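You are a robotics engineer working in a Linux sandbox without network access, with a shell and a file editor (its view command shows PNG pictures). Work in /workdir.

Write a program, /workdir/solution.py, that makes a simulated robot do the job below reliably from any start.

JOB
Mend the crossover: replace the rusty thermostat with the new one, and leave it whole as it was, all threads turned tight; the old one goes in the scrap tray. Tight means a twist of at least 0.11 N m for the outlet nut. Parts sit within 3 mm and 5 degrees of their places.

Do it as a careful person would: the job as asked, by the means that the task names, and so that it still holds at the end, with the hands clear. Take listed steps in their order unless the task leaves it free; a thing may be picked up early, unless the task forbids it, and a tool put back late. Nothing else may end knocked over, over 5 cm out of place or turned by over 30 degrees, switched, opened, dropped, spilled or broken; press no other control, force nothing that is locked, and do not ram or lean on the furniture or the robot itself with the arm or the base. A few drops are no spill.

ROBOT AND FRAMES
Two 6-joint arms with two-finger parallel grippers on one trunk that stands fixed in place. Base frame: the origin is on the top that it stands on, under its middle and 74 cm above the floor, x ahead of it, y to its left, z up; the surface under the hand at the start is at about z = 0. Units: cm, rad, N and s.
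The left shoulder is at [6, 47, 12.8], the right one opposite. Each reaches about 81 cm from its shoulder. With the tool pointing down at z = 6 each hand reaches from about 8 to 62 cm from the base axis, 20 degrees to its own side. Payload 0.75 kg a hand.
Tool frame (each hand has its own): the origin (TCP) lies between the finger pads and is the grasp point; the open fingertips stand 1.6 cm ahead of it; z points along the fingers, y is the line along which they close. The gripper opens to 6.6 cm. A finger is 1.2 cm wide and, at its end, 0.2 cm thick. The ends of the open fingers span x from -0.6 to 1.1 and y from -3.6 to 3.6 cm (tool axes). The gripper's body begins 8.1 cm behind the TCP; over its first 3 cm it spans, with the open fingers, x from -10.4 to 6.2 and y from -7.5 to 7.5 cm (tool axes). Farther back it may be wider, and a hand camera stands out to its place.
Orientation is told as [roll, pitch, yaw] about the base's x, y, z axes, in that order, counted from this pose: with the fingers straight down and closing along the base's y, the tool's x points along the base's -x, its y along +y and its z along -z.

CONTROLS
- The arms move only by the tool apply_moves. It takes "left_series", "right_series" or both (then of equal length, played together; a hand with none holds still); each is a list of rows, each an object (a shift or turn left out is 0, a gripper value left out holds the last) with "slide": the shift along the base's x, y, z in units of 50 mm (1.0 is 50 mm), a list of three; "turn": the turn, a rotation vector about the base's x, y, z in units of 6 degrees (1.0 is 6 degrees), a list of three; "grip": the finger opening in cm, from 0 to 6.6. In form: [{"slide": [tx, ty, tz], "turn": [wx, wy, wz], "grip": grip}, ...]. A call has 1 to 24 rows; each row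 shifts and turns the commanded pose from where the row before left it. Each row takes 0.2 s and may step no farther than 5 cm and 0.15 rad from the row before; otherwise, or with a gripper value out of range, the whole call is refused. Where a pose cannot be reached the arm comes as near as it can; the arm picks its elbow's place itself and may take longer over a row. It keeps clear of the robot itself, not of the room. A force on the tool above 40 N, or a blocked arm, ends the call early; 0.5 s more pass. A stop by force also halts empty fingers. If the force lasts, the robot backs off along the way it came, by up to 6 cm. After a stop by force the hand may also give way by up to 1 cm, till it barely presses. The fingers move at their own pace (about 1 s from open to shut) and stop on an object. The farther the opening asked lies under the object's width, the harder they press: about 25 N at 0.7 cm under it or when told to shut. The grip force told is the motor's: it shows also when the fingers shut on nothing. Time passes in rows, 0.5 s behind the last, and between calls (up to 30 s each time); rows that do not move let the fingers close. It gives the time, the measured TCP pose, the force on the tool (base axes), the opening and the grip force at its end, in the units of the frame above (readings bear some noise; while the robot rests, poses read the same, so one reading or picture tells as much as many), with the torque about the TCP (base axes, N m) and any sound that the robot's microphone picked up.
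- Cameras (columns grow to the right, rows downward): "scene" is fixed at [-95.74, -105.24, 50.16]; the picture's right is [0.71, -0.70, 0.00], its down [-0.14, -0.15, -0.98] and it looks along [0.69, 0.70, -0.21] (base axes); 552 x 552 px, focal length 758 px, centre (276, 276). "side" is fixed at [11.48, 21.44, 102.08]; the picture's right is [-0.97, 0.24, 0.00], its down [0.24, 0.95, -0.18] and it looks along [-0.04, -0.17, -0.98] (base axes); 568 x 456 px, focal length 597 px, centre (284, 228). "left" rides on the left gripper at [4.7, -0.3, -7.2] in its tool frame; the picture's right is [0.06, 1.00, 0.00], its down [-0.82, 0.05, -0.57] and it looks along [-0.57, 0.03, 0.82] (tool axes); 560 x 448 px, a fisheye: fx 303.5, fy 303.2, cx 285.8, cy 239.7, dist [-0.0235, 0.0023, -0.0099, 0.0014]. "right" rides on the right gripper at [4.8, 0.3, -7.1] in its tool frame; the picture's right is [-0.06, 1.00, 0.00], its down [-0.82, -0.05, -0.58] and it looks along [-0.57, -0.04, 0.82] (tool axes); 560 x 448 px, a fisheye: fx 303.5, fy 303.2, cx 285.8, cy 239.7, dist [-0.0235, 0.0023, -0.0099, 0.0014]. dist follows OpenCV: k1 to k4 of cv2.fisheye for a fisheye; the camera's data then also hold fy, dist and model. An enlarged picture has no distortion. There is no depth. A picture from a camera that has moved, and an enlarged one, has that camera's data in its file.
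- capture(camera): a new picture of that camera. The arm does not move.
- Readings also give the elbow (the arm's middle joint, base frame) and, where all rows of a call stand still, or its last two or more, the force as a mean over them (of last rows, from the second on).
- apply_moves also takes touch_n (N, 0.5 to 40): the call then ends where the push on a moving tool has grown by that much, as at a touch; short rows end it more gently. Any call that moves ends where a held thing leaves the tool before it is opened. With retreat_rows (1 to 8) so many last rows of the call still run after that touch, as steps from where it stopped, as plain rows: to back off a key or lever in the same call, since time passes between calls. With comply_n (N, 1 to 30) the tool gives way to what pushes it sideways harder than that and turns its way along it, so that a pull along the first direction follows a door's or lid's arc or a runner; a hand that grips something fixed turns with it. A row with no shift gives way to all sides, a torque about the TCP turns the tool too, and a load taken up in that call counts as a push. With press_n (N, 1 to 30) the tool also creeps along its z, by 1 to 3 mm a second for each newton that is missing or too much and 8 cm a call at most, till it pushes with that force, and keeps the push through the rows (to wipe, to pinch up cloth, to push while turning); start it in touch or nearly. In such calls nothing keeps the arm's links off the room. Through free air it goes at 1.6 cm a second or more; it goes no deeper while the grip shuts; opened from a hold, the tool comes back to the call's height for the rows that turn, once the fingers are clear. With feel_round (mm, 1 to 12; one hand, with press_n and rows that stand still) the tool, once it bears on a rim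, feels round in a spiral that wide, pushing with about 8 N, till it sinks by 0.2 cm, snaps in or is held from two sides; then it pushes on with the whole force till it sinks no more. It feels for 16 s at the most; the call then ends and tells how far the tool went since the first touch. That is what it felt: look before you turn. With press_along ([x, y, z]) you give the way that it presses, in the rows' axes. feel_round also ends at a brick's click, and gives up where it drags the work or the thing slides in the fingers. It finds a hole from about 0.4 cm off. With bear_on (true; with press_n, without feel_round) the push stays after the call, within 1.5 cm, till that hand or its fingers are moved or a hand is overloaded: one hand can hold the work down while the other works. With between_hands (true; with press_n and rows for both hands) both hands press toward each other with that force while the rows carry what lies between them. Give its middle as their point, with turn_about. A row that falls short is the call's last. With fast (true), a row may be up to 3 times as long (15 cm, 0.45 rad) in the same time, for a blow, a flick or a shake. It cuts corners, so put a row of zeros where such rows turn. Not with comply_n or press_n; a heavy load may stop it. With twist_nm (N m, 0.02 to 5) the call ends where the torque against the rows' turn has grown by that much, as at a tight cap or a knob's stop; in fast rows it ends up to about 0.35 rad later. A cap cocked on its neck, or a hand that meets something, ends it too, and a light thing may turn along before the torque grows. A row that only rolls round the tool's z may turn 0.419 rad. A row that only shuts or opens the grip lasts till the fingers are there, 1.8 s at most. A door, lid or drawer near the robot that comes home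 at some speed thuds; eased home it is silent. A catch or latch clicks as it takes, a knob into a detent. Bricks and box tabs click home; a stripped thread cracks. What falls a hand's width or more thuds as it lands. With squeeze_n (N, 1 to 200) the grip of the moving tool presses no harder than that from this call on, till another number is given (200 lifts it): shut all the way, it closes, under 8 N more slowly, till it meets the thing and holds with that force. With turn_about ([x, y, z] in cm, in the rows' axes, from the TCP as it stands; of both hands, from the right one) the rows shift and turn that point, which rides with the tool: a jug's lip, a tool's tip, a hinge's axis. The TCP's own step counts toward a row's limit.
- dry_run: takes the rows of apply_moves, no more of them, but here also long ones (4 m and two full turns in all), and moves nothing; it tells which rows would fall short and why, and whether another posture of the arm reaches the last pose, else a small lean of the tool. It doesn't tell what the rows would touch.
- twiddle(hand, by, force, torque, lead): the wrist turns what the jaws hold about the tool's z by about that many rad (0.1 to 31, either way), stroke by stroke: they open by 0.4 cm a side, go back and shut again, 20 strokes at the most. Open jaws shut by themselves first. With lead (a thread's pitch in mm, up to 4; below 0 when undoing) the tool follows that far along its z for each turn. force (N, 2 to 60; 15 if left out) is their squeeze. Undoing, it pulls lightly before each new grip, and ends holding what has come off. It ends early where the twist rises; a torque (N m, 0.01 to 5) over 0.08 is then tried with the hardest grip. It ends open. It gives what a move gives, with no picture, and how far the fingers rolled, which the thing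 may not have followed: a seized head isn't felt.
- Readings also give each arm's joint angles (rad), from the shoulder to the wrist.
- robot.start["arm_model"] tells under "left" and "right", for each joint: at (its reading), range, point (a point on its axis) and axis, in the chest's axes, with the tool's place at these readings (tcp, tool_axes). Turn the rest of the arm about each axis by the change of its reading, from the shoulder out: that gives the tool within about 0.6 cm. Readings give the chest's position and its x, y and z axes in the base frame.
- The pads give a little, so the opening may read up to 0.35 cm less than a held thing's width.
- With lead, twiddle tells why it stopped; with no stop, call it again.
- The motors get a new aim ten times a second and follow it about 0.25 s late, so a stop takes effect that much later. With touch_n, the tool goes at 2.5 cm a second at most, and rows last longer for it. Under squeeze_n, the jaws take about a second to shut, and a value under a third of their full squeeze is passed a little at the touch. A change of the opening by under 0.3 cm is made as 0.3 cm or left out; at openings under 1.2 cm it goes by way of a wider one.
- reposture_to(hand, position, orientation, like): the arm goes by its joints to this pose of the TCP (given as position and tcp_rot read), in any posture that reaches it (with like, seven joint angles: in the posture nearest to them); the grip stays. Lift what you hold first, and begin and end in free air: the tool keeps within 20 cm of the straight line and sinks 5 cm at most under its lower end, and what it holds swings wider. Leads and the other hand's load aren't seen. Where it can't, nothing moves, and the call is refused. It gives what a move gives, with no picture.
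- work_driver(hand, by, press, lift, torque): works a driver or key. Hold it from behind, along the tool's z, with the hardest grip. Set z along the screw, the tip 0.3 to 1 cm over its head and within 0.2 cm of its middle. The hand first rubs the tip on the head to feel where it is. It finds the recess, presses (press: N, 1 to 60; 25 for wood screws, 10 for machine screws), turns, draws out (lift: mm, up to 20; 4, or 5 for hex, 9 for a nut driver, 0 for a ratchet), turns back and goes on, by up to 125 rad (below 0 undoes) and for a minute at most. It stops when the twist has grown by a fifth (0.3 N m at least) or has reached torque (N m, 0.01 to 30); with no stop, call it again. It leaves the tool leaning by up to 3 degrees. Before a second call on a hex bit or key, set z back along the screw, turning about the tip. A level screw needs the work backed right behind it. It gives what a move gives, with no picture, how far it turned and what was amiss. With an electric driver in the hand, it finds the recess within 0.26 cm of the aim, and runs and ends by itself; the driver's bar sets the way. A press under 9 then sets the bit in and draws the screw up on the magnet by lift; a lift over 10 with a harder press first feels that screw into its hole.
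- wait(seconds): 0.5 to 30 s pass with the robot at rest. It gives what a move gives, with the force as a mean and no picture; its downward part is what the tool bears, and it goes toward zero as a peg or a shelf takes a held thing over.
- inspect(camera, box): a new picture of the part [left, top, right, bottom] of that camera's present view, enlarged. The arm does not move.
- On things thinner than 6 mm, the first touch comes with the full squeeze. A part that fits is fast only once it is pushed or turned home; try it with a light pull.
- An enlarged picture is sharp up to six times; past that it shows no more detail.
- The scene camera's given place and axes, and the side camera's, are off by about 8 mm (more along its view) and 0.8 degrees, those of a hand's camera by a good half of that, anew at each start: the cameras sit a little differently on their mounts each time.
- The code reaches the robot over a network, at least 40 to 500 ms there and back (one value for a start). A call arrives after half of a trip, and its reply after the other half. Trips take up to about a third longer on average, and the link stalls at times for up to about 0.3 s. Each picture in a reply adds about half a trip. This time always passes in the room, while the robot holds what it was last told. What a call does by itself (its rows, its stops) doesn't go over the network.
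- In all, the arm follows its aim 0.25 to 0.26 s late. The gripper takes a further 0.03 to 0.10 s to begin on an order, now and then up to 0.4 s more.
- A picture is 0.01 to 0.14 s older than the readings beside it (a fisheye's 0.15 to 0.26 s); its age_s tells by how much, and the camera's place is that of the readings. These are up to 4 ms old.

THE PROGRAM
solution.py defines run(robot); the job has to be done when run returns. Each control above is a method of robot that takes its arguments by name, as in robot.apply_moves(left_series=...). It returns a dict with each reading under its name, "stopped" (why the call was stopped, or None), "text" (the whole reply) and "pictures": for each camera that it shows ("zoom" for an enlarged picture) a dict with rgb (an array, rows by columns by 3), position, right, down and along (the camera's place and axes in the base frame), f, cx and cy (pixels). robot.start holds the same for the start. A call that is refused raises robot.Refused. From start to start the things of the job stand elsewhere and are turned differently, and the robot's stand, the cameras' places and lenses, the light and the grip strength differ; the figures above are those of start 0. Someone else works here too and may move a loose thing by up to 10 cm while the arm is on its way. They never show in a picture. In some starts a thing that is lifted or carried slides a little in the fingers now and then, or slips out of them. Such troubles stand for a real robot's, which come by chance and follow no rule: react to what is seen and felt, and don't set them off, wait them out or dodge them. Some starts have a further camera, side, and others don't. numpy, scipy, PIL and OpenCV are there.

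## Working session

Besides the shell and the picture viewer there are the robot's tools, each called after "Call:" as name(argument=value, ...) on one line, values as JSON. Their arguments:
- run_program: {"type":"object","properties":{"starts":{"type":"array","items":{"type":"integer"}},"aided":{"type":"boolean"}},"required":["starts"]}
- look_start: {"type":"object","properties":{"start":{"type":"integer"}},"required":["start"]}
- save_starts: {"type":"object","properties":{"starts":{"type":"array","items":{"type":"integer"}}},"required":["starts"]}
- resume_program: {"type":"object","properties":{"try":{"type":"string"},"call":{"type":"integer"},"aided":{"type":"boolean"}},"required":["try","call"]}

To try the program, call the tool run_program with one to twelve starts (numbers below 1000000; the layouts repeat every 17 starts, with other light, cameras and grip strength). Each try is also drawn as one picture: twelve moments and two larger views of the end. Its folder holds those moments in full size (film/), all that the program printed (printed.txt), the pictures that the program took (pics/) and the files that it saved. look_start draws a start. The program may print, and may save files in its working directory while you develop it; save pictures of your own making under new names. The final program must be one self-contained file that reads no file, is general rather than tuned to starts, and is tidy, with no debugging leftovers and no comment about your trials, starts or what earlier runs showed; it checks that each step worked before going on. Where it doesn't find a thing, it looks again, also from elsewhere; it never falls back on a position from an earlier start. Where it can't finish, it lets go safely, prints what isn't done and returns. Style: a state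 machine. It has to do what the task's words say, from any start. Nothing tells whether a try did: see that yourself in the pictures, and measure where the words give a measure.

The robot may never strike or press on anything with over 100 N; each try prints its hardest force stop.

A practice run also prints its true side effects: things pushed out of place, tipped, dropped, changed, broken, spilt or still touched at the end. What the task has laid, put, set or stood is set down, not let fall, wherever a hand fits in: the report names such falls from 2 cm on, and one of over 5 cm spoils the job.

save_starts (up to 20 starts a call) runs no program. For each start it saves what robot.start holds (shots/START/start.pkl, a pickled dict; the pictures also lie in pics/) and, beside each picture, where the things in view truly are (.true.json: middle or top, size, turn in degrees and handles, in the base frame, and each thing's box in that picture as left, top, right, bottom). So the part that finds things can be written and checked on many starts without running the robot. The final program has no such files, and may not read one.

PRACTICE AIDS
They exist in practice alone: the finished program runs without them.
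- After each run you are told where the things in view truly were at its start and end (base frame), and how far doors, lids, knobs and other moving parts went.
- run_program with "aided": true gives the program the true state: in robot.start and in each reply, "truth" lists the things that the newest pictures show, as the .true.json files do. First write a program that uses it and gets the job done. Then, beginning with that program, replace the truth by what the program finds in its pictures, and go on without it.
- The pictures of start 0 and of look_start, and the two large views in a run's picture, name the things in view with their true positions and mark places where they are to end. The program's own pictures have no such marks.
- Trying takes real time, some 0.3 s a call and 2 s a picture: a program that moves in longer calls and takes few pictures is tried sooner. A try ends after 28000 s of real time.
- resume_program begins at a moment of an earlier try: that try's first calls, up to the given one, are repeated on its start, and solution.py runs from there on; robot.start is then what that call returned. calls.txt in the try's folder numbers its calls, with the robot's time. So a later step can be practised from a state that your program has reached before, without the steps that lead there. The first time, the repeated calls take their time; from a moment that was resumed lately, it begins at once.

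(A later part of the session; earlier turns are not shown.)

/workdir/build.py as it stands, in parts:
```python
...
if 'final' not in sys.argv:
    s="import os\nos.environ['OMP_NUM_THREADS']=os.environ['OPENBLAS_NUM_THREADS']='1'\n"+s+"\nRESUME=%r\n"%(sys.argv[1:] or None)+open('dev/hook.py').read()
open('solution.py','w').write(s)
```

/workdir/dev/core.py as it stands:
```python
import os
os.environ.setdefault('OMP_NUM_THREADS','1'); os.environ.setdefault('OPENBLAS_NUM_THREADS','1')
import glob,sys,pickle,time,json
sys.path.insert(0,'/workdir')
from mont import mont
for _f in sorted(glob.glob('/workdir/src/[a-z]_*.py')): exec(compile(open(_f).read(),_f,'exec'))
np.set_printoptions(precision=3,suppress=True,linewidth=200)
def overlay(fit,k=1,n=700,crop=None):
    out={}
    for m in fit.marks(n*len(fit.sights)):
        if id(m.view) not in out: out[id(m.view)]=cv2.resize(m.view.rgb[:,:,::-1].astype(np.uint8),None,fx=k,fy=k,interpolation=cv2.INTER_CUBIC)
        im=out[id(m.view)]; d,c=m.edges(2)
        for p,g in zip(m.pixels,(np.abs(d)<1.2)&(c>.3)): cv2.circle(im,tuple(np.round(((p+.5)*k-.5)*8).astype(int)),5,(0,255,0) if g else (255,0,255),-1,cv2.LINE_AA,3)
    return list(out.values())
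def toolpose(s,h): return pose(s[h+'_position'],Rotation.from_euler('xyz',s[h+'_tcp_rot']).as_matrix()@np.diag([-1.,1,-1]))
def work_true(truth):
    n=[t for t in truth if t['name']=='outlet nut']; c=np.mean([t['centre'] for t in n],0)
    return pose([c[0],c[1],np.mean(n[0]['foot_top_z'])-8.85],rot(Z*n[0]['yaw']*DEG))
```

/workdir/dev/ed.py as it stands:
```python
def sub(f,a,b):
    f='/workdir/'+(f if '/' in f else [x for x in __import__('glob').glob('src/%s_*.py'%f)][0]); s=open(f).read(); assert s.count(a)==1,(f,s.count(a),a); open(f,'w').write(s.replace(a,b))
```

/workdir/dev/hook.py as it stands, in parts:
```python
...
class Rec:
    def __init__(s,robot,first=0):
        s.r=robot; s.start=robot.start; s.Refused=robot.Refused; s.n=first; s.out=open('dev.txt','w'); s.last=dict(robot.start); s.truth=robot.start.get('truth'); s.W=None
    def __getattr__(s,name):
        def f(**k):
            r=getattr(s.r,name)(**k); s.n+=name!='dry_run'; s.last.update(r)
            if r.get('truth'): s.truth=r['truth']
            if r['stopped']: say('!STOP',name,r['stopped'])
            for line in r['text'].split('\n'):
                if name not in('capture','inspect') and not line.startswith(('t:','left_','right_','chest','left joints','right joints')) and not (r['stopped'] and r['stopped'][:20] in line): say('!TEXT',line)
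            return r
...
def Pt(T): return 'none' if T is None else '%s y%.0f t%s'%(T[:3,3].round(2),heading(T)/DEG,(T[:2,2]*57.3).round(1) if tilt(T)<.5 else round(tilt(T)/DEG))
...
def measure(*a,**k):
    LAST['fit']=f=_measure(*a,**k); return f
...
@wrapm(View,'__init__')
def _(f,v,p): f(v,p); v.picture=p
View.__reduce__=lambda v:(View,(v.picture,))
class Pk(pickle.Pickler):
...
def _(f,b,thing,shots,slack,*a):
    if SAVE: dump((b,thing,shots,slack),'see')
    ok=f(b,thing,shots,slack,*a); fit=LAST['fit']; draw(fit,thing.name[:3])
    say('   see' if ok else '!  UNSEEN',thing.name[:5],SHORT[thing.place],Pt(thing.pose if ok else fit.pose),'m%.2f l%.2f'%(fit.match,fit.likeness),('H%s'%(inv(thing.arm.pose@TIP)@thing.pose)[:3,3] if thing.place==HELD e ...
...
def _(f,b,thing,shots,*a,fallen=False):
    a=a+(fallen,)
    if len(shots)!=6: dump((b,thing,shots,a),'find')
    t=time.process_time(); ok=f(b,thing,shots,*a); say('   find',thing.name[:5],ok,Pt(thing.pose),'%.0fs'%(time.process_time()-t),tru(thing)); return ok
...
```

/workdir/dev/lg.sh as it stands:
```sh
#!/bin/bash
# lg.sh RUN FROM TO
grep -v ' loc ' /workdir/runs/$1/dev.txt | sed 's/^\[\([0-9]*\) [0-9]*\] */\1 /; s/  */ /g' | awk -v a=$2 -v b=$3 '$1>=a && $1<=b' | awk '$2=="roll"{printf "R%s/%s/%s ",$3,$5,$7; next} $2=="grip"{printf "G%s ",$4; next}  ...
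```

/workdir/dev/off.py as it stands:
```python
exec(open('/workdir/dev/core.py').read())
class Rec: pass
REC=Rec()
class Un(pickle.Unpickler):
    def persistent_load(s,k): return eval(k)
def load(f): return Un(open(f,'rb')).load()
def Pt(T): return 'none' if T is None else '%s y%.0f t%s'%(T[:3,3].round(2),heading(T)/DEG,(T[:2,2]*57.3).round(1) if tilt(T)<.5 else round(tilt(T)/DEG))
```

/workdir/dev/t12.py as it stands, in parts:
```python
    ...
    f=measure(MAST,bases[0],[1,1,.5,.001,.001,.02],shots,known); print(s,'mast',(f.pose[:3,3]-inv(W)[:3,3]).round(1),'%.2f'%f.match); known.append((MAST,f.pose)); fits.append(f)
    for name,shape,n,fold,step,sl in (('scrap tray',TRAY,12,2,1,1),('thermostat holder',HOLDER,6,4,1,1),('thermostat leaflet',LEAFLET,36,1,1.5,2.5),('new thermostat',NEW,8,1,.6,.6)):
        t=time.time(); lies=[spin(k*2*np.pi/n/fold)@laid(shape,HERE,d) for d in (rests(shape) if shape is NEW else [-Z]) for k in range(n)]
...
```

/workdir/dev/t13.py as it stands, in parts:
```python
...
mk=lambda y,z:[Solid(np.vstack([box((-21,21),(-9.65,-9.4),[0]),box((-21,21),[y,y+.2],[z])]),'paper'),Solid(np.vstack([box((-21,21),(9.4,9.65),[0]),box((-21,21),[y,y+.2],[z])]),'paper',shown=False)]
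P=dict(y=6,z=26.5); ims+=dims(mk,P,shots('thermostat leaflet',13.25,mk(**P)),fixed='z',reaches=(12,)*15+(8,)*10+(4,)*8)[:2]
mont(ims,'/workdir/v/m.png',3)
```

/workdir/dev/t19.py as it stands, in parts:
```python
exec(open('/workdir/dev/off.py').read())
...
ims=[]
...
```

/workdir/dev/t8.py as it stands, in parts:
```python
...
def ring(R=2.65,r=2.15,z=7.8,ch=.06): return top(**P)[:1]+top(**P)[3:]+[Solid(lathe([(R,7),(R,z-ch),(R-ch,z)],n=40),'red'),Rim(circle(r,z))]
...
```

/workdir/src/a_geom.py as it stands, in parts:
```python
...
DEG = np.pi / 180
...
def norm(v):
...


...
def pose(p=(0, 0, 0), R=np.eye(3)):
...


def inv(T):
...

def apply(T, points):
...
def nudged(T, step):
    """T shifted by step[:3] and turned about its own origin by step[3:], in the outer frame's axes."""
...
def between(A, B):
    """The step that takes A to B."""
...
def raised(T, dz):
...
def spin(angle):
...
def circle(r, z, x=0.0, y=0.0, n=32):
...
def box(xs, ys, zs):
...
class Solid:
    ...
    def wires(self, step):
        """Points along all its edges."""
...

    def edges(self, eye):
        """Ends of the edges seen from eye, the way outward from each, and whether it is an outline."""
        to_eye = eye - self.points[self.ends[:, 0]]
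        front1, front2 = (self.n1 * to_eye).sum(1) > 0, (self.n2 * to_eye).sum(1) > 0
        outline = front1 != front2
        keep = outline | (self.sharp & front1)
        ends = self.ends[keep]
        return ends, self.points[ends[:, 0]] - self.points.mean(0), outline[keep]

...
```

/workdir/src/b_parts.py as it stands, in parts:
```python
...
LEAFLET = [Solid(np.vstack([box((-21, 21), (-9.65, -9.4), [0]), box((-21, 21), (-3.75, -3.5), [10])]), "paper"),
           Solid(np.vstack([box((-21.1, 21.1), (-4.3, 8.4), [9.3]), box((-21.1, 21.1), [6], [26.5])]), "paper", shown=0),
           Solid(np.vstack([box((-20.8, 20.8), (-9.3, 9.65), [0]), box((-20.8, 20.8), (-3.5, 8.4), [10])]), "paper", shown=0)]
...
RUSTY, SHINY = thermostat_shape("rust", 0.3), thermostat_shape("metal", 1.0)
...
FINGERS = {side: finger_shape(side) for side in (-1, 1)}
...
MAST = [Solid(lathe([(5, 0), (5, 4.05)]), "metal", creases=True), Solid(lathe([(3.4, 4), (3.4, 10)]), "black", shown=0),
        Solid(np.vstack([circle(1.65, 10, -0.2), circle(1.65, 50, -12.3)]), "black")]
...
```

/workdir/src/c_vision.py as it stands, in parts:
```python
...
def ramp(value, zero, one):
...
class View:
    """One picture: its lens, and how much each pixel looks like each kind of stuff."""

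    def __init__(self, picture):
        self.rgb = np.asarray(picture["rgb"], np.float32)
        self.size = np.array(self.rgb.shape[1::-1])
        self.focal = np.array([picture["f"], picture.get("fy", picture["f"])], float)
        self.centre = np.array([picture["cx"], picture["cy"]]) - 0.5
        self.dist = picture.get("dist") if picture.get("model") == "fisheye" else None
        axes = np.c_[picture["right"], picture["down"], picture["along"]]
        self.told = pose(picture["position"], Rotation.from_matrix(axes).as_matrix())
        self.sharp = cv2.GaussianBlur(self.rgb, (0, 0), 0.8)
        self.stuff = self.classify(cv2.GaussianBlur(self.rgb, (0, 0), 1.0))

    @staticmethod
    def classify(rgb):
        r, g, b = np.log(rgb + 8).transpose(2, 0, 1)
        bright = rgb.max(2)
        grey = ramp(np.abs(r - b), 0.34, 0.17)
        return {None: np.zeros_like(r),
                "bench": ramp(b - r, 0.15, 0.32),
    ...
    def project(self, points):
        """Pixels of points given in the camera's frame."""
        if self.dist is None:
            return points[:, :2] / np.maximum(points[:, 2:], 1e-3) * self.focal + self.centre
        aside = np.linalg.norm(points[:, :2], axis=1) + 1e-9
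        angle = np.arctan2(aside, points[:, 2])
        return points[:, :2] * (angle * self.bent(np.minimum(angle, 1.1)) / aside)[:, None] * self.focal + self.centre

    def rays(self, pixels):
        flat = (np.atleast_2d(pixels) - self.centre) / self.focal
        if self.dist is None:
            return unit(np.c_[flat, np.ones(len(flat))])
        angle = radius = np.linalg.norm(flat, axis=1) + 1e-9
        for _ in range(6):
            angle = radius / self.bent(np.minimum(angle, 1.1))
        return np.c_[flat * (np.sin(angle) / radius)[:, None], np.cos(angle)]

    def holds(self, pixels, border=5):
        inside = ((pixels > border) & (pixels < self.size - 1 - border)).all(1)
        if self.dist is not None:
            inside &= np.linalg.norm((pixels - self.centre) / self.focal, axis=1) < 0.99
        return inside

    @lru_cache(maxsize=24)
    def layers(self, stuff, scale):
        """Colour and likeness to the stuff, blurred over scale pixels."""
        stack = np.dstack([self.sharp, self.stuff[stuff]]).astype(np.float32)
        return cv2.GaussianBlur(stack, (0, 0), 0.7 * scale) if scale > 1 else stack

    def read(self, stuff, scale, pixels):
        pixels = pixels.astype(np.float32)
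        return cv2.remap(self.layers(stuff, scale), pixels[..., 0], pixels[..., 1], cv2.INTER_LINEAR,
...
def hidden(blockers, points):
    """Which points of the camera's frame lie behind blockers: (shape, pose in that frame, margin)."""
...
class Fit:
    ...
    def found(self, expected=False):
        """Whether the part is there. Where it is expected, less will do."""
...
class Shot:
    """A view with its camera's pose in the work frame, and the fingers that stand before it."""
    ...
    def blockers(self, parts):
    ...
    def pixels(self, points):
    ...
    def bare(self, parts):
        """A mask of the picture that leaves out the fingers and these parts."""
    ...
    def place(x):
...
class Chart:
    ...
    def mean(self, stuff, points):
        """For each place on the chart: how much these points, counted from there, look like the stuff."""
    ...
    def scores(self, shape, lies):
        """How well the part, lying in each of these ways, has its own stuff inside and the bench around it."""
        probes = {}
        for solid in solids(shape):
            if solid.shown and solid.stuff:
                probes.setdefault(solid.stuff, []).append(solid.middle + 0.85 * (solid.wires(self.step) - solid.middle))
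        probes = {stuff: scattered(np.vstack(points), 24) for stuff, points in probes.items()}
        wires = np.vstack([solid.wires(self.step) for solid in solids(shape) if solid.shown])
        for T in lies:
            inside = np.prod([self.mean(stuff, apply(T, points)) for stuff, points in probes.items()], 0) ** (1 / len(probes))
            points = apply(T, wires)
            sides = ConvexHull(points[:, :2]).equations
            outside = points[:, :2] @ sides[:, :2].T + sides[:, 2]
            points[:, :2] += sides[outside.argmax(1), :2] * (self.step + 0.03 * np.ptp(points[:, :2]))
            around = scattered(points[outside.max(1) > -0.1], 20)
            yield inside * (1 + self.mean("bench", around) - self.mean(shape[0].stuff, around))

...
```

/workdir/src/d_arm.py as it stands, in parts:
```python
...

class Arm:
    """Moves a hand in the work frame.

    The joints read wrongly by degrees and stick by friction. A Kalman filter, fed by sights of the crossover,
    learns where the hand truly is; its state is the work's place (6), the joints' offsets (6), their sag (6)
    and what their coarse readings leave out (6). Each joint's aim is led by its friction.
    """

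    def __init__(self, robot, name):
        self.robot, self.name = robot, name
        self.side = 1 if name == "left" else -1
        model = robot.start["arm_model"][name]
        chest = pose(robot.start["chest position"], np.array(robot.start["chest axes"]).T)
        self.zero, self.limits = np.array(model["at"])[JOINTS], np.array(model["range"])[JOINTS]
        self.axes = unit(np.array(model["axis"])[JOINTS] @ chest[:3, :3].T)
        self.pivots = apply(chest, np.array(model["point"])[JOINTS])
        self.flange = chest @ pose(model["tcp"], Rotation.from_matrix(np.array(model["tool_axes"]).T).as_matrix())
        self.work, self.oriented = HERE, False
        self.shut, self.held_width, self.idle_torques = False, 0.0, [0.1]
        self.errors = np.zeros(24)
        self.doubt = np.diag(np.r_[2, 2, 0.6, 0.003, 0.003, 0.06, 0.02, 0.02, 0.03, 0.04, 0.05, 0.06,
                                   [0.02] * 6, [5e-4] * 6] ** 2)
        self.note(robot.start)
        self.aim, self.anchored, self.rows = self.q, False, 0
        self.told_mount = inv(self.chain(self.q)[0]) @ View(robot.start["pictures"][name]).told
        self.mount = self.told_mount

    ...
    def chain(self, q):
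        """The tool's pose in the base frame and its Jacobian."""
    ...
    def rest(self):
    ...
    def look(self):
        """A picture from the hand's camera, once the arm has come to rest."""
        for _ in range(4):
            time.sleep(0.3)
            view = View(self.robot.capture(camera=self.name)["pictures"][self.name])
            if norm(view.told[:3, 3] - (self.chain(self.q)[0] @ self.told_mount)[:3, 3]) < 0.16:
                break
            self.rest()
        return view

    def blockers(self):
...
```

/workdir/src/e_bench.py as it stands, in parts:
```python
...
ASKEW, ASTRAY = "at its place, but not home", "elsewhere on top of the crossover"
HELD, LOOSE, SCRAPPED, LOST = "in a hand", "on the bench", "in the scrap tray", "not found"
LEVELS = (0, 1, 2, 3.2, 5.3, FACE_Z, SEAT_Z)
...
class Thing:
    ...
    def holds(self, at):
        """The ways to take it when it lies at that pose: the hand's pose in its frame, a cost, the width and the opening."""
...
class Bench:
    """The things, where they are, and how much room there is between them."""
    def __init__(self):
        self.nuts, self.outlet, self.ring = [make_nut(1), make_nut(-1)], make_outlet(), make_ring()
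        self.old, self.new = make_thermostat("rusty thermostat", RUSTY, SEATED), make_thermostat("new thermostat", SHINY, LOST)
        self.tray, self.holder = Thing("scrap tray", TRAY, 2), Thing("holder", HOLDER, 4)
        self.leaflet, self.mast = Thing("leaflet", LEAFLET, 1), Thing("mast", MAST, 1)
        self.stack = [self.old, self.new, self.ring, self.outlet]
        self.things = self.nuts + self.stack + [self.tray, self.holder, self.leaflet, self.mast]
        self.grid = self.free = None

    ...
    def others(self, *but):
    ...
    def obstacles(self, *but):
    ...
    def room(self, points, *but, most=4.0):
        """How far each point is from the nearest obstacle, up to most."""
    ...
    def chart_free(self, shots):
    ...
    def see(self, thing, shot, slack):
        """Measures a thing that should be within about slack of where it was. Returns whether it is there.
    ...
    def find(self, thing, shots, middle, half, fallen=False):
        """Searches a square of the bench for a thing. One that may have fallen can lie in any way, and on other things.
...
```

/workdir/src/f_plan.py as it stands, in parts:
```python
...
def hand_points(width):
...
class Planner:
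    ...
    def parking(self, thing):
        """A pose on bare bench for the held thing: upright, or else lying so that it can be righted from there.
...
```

View /workdir/v/a.png

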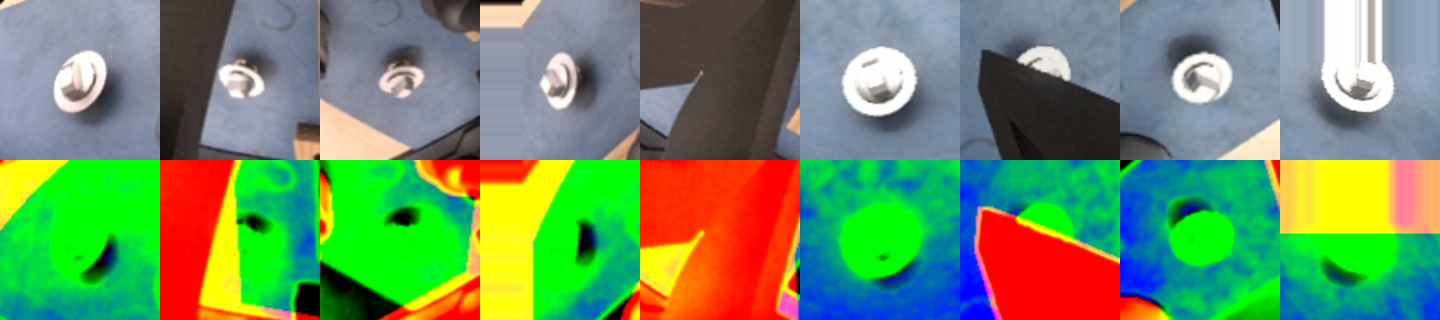

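```bash
cd /workdir && cat dev/t14.py | head -8; ls sv_* dev/sv_* 2>/dev/null | tr '\n' ' '; cat > dev/t20.py <<'E'
exec(open('/workdir/dev/off.py').read())
def col(shots,P,b,but=(),q=(50,)):
    o=[]
    for sh in shots:
        px=sh.pixels(P); ok=sh.view.holds(px)&~hidden(sh.blockers(b.obstacles(*but)),apply(inv(sh.camera),P)); px=px[ok].round().astype(int)
        c=np.log(sh.view.sharp[px[:,1],px[:,0]]+8); o+=list((c[:,2]-c[:,0])[c.max(1)<np.log(255)])
    return ' '.join('%5.2f'%x for x in np.percentile(o,q)) if len(o)>5 else ' '.join(['  -  ']*len(q))
for r in sys.argv[1:]:
    fs=sorted(glob.glob(r+'/s/*see.pkl'))[:24:3]; L=[load(f) for f in fs]; b=L[0][0]
    if not hasattr(b,'stack'):
        for x in b.things: x.place=eval(x.place.upper())
    S=[l[2] if not isinstance(l[2],list) else l[2][0] for l in L]
    f=np.vstack([np.log(s.view.sharp[s.bare([])==0][::7]+8) for s in S]); f=f[f.min(1)>np.log(18)]
    g=box(np.arange(-30,30),np.arange(-15,18),[0]); g=g[b.room(g)>1.5]
    print(r[5:].ljust(13),'fing %.2f'%np.median(f[:,2]-f[:,0]),'| metal',col(S,np.vstack([circle(k,5.4,x,1.4) for x in (12.4,-12.4) for k in (.5,1,1.3)]+[box(np.r_[8:11:.3,-11:-8:.3],(.8,1.1,1.4),[5.5])]),b,q=(10,50,90)),'| outlet',col(S[:2],np.vstack([circle(k,8.3) for k in (2.8,3.2)]),b),'| wood',col(S,box(np.linspace(-15,15,40),(-4.5,6.5),[1]),b),'| bench',col(S,g,b,q=(15,30,50,90)),'| new',col(S,apply(b.new.pose,np.vstack([circle(k,2.67) for k in (2,2.3)])),b,q=(10,50,90)))
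E
python3 dev/t20.py runs/025_start{2,7,9} runs/027_start107 runs/028_start1{03,06,09,11,16,18}
```

```text
from core import *
def get(s):
    S,W,truth,bases=pickle.load(open(f'/workdir/dev/sv_{s}.pkl','rb'))
    return [Shot(View(p),c,f) for p,c,f in S],W,{t['name']:(inv(W)@pose(t['centre'])@spin(t['yaw']*DEG)) for t in truth if 'centre' in t},bases
_f=Fit.found
def found(f): found.last=f; return _f(f)
Fit.found=found
if __name__=='__main__':
dev/sv_0.pkl dev/sv_1.pkl dev/sv_12.pkl dev/sv_13.pkl dev/sv_14.pkl dev/sv_16.pkl dev/sv_2.pkl dev/sv_33.pkl dev/sv_5.pkl dev/sv_6.pkl dev/sv_7.pkl dev/sv_9.pkl 025_start2    fing 0.00 | metal -0.01  0.06  0.09 | outlet  0.09 | wood -0.38 | bench  0.31  0.36  0.40  0.50 | new -0.08  0.01  0.06
025_start7    fing -0.09 | metal -0.09 -0.04 -0.01 | outlet -0.03 | wood -0.50 | bench  0.24  0.27  0.32  0.40 | new -0.14  0.00  0.12
025_start9    fing 0.04 | metal  0.06  0.07  0.09 | outlet  0.08 | wood -0.35 | bench  0.32  0.38  0.43  0.53 | new  0.05  0.11  0.18
027_start107  fing 0.01 | metal  0.01  0.03  0.06 | outlet  0.05 | wood -0.41 | bench  0.30  0.34  0.38  0.47 | new -0.04  0.02  0.04
028_start103  fing -0.02 | metal  0.03  0.04  0.07 | outlet  0.05 | wood -0.38 | bench  0.28  0.32  0.40  0.49 | new   -     -     -  
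028_start106  fing -0.10 | metal -0.11 -0.07 -0.03 | outlet -0.06 | wood -0.51 | bench  0.19  0.23  0.29  0.37 | new -0.19 -0.11 -0.06
028_start109  fing 0.12 | metal  0.09  0.13  0.16 | outlet  0.17 | wood -0.30 | bench  0.40  0.46  0.51  0.58 | new  0.22  0.32  0.34
028_start111  fing 0.09 | metal  0.08  0.10  0.13 | outlet  0.12 | wood -0.32 | bench  0.35  0.40  0.46  0.56 | new  0.08  0.10  0.17
028_start116  fing 0.02 | metal  0.04  0.06  0.08 | outlet  0.06 | wood -0.37 | bench  0.28  0.33  0.39  0.49 | new  0.01  0.01  0.04
028_start118  fing -0.06 | metal -0.05 -0.04 -0.01 | outlet  0.02 | wood -0.43 | bench  0.25  0.32  0.39  0.46 | new   -     -     -  
```

```bash
cd /workdir && python3 - <<'E'
exec(open('dev/ed.py').read())
sub('c','''        self.stuff = self.classify(cv2.GaussianBlur(self.rgb, (0, 0), 1.0))

    @staticmethod
    def classify(rgb):
        r, g, b = np.log(rgb + 8).transpose(2, 0, 1)
        bright = rgb.max(2)
        grey = ramp(np.abs(r - b), 0.34, 0.17)
''','''        self.stuff = self.classify(cv2.GaussianBlur(self.rgb, (0, 0), 1.0), self.cast(neutral))

    def cast(self, neutral):
        """The colour cast, from points in the camera's frame at which it sees something without colour."""
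        pixels = self.project(neutral)
        columns, rows = pixels[self.holds(pixels)].round().astype(int).T
        colours = np.log(cv2.blur(self.rgb, (5, 5))[rows, columns] + 8)
        return np.median(colours - colours.mean(1, keepdims=True), 0)

    @staticmethod
    def classify(rgb, cast):
        r, g, b = (np.log(rgb + 8) - cast).transpose(2, 0, 1)
        bright = rgb.max(2)
        grey = ramp(np.abs(b - r), 0.3, 0.16)
''')
sub('c','def __init__(self, picture):','def __init__(self, picture, neutral):')
sub('c','''        axes = np.c_[picture["right"], picture["down"], picture["along"]]
        self.told = pose(picture["position"], Rotation.from_matrix(axes).as_matrix())
''','')
sub('c','''        self.focal = np.array([picture["f"], picture.get("fy", picture["f"])], float)
        self.centre = np.array([picture["cx"], picture["cy"]]) - 0.5
        self.dist = picture.get("dist") if picture.get("model") == "fisheye" else None
''','''        self.focal, self.dist = np.array([picture["f"], picture["fy"]], float), picture["dist"]
        self.centre = np.array([picture["cx"], picture["cy"]]) - 0.5
''')
sub('c','''        if self.dist is None:
            return points[:, :2] / np.maximum(points[:, 2:], 1e-3) * self.focal + self.centre
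''','')
s=open('src/c_vision.py').read(); a=s.index('    def rays('); b=s.index('    @lru_cache')
s=s[:a]+'''    def holds(self, pixels):
        inside = ((pixels > 5) & (pixels < self.size - 6)).all(1)
        return inside & (np.linalg.norm((pixels - self.centre) / self.focal, axis=1) < 0.99)

'''+s[b:]
s=s.replace('"""One picture: its lens,','"""One picture from a hand\'s fisheye camera: its lens,')
open('src/c_vision.py','w').write(s)
sub('d','View(robot.start["pictures"][name]).told','told_pose(robot.start["pictures"][name])')
sub('d','''            view = View(self.robot.capture(camera=self.name)["pictures"][self.name])
            if norm(view.told[:3, 3] - (self.chain(self.q)[0] @ self.told_mount)[:3, 3]) < 0.16:
                break
            self.rest()
        return view
''','''            picture = self.robot.capture(camera=self.name)["pictures"][self.name]
            if norm((told_pose(picture) - self.chain(self.q)[0] @ self.told_mount)[:3, 3]) < 0.16:
                break
            self.rest()
        return View(picture, np.vstack([apply(T, shape[0].core(0.5, 0.7)) for shape, T, _ in self.blockers()]))
''')
sub('d','''class Arm:''','''def told_pose(picture):
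    axes = np.c_[picture["right"], picture["down"], picture["along"]]
    return pose(picture["position"], Rotation.from_matrix(axes).as_matrix())


class Arm:''')
sub('a','''    def edges(self, eye):
        """Ends''','''    def core(self, step, share):
        """Points inside it: its edges, shrunk to that share of their size."""
        return self.middle + share * (self.wires(step) - self.middle)

    def edges(self, eye):
        """Ends''')
sub('c','solid.middle + 0.85 * (solid.wires(self.step) - solid.middle)','solid.core(self.step, 0.85)')
sub('c','''            yield inside * (1 + self.mean("bench", around) - self.mean(shape[0].stuff, around))''','''            grounds = {"bench", "wood"} if shape[0].stuff == "metal" else {"bench", "wood", "metal", "black", "red"} - {shape[0].stuff}
            ground = np.minimum(sum(self.mean(stuff, around) * (1 if stuff == "bench" else 0.6) for stuff in grounds), 1)
            yield inside * (0.5 + 1.5 * ground - 0.5 * self.mean(shape[0].stuff, around))''')
sub('dev/hook.py','''def _(f,v,p): f(v,p); v.picture=p
View.__reduce__=lambda v:(View,(v.picture,))''','''def _(f,v,*p): f(v,*p); v.picture=p
View.__reduce__=lambda v:(View,v.picture)''')
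sub('dev/hook.py','if len(shots)!=6: dump','if len(shots)!=6 or thing is b.new: dump')
sub('dev/hook.py',"'left joints',","'stops so','left joints',")
open('dev/off.py','a').write('''
_vi=View.__init__
def _i(v,p,n=None):
    v.p=p
    if n is not None: _vi(v,p,n)
View.__init__=_i
def _ss(s,d):
    s.__dict__.update(d)
    if not hasattr(s.view,'rgb'): _vi(s.view,s.view.p,np.vstack([apply(T,sh[0].core(.5,.7)) for sh,T,_ in s.fingers]))
Shot.__setstate__=_ss
''')
E
cat > dev/t14.py <<'E'
exec(open('/workdir/dev/off.py').read())
def get(s):
    S,W,truth,bases=pickle.load(open(f'/workdir/dev/sv_{s}.pkl','rb')); o=[]
    for p,c,f in S:
        f=[(FINGERS[k],T,m) for k,(sh,T,m) in zip((-1,1),f)]; o.append(Shot(View(p,np.vstack([apply(T,sh[0].core(.5,.7)) for sh,T,_ in f])),c,f))
    return o,W,{t['name']:(inv(W)@pose(t['centre'])@spin(t['yaw']*DEG)) for t in truth if 'centre' in t},bases
def survey(s):
    shots,W,T,bases=get(s); b=Bench(); o=str(s)
    guess=nudged(bases[0],between(*bases)/2); b.mast.pose,b.mast.place=measure(MAST,guess,[1,1,.5,.001,.001,.02],shots,b.others(b.mast)).pose,LOOSE
    for t,n in ((b.leaflet,'thermostat leaflet'),(b.tray,'scrap tray'),(b.holder,'thermostat holder'),(b.new,'new thermostat')):
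        ok=b.find(t,shots,0*Z,48); o+=' %s %d %.1f'%(t.name[:4],ok,norm((t.pose-T[n])[:2,3]) if n in T and t.pose is not None else -1)
    b.chart_free(shots); print(o,b.free.sum()); return b
if __name__=='__main__':
    import core
    ims=[]
    for s in sys.argv[1:]:
        b=survey(s); r=b.room(b.grid.reshape(-1,3)+.5*Z).reshape(b.free.shape)<0
        ims.append(cv2.resize(np.dstack([b.free*255,r*150,r*0]).astype(np.uint8).transpose(1,0,2)[::-1],None,fx=2,fy=2,interpolation=0))
    cv2.imwrite('/workdir/v/b.png',np.vstack([np.hstack(ims[i:i+6]) for i in range(0,len(ims),6)]))
E
python3 dev/t19.py $(ls runs/028_start102/s/*find.pkl | head -1) 12.9,-14.4,0; cd dev; python3 t14.py 0 1 2 5 6 7 9 12 13 14 16 33
```

```text
[ 13.2  -14.25   0.  ] y90 t[0. 0.] 6
[ 10.95 -12.45   0.  ] y30 t[0. 0.] 6
[ 24.9  -25.05   0.  ] y120 t[0. 0.] 6
0 leaf 1 0.1 scra 1 0.6 hold 1 0.4 new  1 0.2 3638
1 leaf 1 0.2 scra 1 0.1 hold 1 0.5 new  1 0.4 3505
2 leaf 1 0.6 scra 1 0.4 hold 1 0.4 new  1 0.2 3758
5 leaf 1 0.5 scra 1 0.4 hold 1 0.3 new  1 0.1 3232
6 leaf 1 -1.0 scra 1 0.2 hold 1 0.3 new  1 0.2 3539
7 leaf 1 0.3 scra 1 0.1 hold 1 0.5 new  0 0.1 3708
9 leaf 1 -1.0 scra 1 0.1 hold 1 0.3 new  1 0.4 3281
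12 leaf 1 0.1 scra 1 0.1 hold 1 0.4 new  1 0.2 3691
13 leaf 1 0.2 scra 1 0.6 hold 1 0.4 new  1 0.1 3712
14 leaf 1 -1.0 scra 1 0.2 hold 1 0.5 new  1 0.3 3566
16 leaf 1 -1.0 scra 1 0.6 hold 1 0.5 new  0 0.5 3521
33 leaf 1 -1.0 scra 1 0.4 hold 1 0.4 new  0 31.5 3514
```

View /workdir/v/b.png

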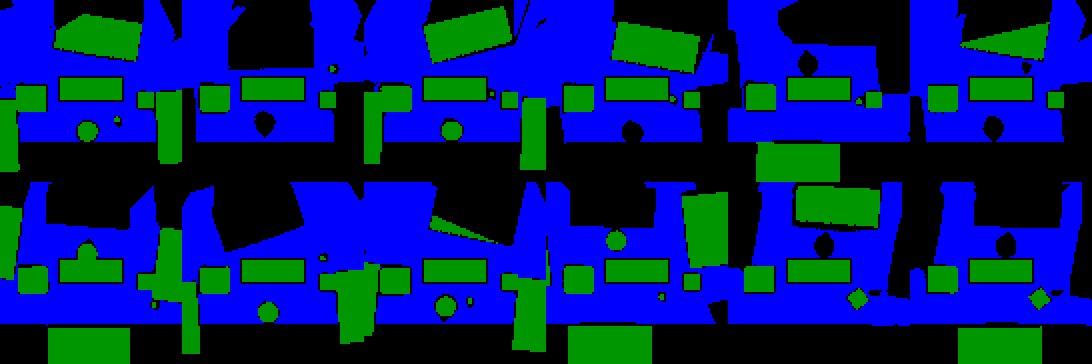

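```bash
cd /workdir/dev && cat > t21.py <<'E'
__name__='x'; exec(open('/workdir/dev/t14.py').read())
_m=measure; FF=[]
def measure(*a,**k):
    FF.append(_m(*a,**k)); FF[-1].shape=a[0]; return FF[-1]
ims=[]
for s in ('33','16'):
    FF.clear(); b=survey(s)
    print([(Pt(f.pose)[:26],round(f.match,2),round(f.likeness,2),int(f.length)) for f in FF if f.shape is LEAFLET and f.found()])
    print([(Pt(f.pose)[:22],round(f.match,2),round(f.likeness,2),int(f.length)) for f in FF if f.shape is SHINY][::6])
    ims+=overlay([f for f in FF if f.pose is b.leaflet.pose][0])[:3]
cv2.imwrite('../v/a.png',cv2.resize(np.hstack(ims[:5]),None,fx=.55,fy=.55,interpolation=3))
E
python3 t21.py
```

```text
33 leaf 1 -1.0 scra 1 0.4 hold 1 0.4 new  0 31.5 3514
[('[ -3.08 -36.01  -0.68] y-1', 0.64, 0.97, 839), ('[ -5.54 -35.94  -0.53] y18', 0.63, 0.96, 830), ('[ -3.84 -36.02  -0.7 ] y-1', 0.64, 0.96, 843), ('[ -0.26 -36.02  -0.72] y-1', 0.71, 1.07, 796), ('[ -6.36 -35.92  -0.48] y18', 0.63, 0.95, 825)]
[('[27.38 22.13  0.27] y5', 0.3, 0.6, 526), ('[-12.22  22.9   -0.18]', 0.28, 0.47, 563), ('[27.27 -9.39 -0.92] y1', 0.36, 0.59, 1210)]
16 leaf 1 -1.0 scra 1 0.6 hold 1 0.5 new  0 0.5 3521
[('[ 9.17 33.78 -0.98] y-2 t[', 0.99, 1.6, 437), ('[ 9.3  33.57 -0.8 ] y-3 t[', 1.0, 1.6, 435), ('[ 9.06 33.95 -1.15] y-2 t[', 0.99, 1.59, 441), ('[ 9.42 33.39 -0.63] y-3 t[', 1.0, 1.59, 444), ('[10.19 33.19  0.38] y-8 t[', 0.7, 1.11, 445)]
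[('[27.12 -9.45 -0.87] y1', 0.33, 0.57, 1213), ('[-10.5  -25.82  -0.05]', 0.07, 0.27, 906), ('[-22.62 -25.89  -0.13]', 0.08, 0.28, 946)]
```

View /workdir/v/a.png

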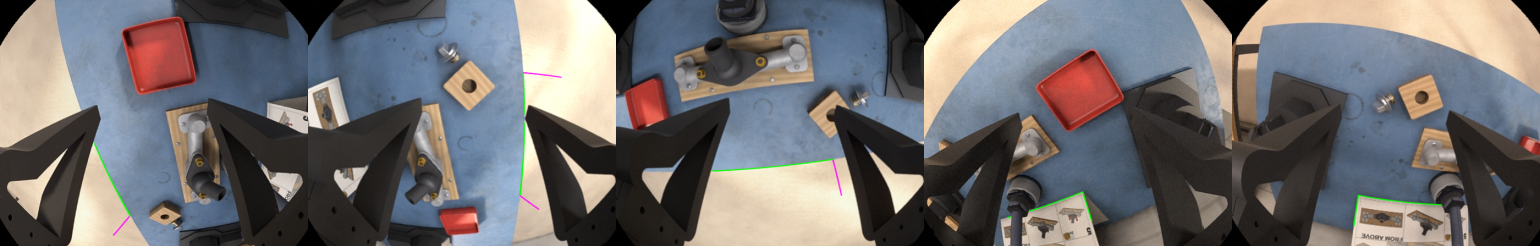

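```bash
cd /workdir && dev/lg.sh 028_start106 573 590 170 | grep -v TEXT | head -9; grep -B4 -A3 'UNSEEN water' runs/028_start116/dev.txt | grep -v ' loc' | cut -c1-170; n=$(grep 'not caught' runs/028_start116/dev.txt | cut -c2-4); dev/lg.sh 028_start116 $((n-8)) $((n+14)) 170; python3 - <<'E'
exec(open('/workdir/dev/off.py').read())
job,W=load(sorted(glob.glob('/workdir/runs/028_start118/s/*job.pkl'))[-1]); b=job.bench; a=b.ring.arm
print(Pt(a.pose),a.q,Pt(b.mast.pose)); g=job.plan.parking(b.ring); print(Pt(g))
for h in (0,1,3,7): print(b.room(apply(raised(a.pose,h),hand_points(a.width)),b.ring).min())
job,W=load(sorted(glob.glob('/workdir/runs/028_start109/s/*job.pkl'))[-1]); print([Pt(n.pose) for n in job.bench.nuts])
job,W=load(sorted(glob.glob('/workdir/runs/028_start103/s/*job.pkl'))[-1]); print([Pt(n.pose) for n in job.bench.nuts])
E
```

```text
574 # fit outlet nut 2 cpu 53
576 see outle held [-5.54 0. 10.48] y85 t[-0.4 -2. ] m0.83 l0.92 H[ 0.12 -0.01 0.72] | T (-5.6 0.1 10.4) y60 t2
578 see outle held [-5.49 0.06 9.96] y95 t[-0.3 1.3] m0.90 l1.03 H[ 0.13 -0.01 0.74] | T (-5.6 0.2 9.9) y65 t2
580 sink 1.31 [-0.11 0. -0.85]
581 see outle held [-5.6 -0.02 8.97] y92 t[ 0.6 -0.4] m0.89 l1.03 H[ 0.19 -0.01 0.87] | T (-5.6 0.1 9.1) y61 t0
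583 sink -0.65 [ 0. 0. -0.]
585 # screw outlet nut 1 cpu 54
589 see outle threaded [-5.64 -0.03 8.96] y-149 t[ 0.5 -0.3] m0.89 l1.25 | T (-5.6 0.1 9.0) y-180 t0
[365 635]    see seal  askew [ 0.02 -0.01  6.9 ] y-180 t[-0.  -0.5] m0.84 l1.37  
[365 635] # take water outlet 2 cpu 36
[371 652] !  UNSEEN water loose [ 4.94 13.64 -0.27] y1 t[0.1 0.3] m0.12 l0.22  | T (9.3 12.9 0.0) y-1 t0
[371 652] !TROUBLE Trouble('the water outlet is not where it was') ['take', 'close_in', 'confirm']
[371 652] # search water outlet 1 cpu 37
530 see outle held [-5.5 -0.13 10.76] y-30 t[-0.3 3.4] m0.93 l0.79 H[-0.15 0. 0.3 ] | T (-5.5 -0.0 10.9) y-60 t1
532 see outle held [-5.63 -0.09 10.07] y-30 t[-0. 0.] m0.95 l0.92 H[-0.18 0. 0.34] | T (-5.6 0.1 10.2) y-60 t5
a1 534 sink 1.40 [ 0.11 0.05 -0.99]
535 see outle held [-5.58 0.05 9. ] y-29 t[-1.3 -1. ] m0.96 l0.94 H[-0.2 0.01 0.38] | T (-5.6 0.2 9.2) y-59 t5
R-120/1.20/0.81 537 sink -0.65 [-0.06 0.04 0.43]
538 sink -0.65 [ 0.04 -0.03 0.29]
538 !TROUBLE Trouble('the nut has not caught its thread') ['fit', 'start_thread']
538 # fit outlet nut 2 cpu 52
542 see outle held [-5.63 -0.15 11.06] y-29 t[0.2 2. ] m0.90 l0.84 H[-0.33 0. 0.25] | T (-5.6 -0.0 11.2) y-59 t2
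544 see outle held [-5.67 0.03 9.95] y-29 t[-0.5 0.1] m0.92 l0.86 H[-0.36 0. 0.3 ] | T (-5.7 0.2 10.1) y-59 t4
a5 550 sink 1.30 [ 0.09 0.02 -1.09]
551 see outle held [-5.57 -0.15 8.9 ] y-30 t[-0.8 3.7] m0.94 l0.78 H[-0.47 -0. 0.25] | T (-5.6 -0.0 9.1) y-60 t0
R-120/1.26/0.98 
[-0.22  2.37 12.24] y-0 t180 [1.45  0.461 1.271 0.014 1.443 0.07 ] [ 2.64 12.86  0.44] y-100 t[-0.  -0.1]
[15. 14.  0.] y-30 t[0. 0.]
1.6351153015601358
2.635115301560136
4.0
4.0
['[ 4.15 11.87 -0.73] y-29 t[-0.9  0.4]', '[-13.04  13.09  -0.34] y179 t[0.1 0.1]']
['[ 5.63 -0.01  8.28] y-104 t[-0.9  1. ]', '[-18.1  -19.99  -0.61] y30 t[ 0.7 -0.2]']
```

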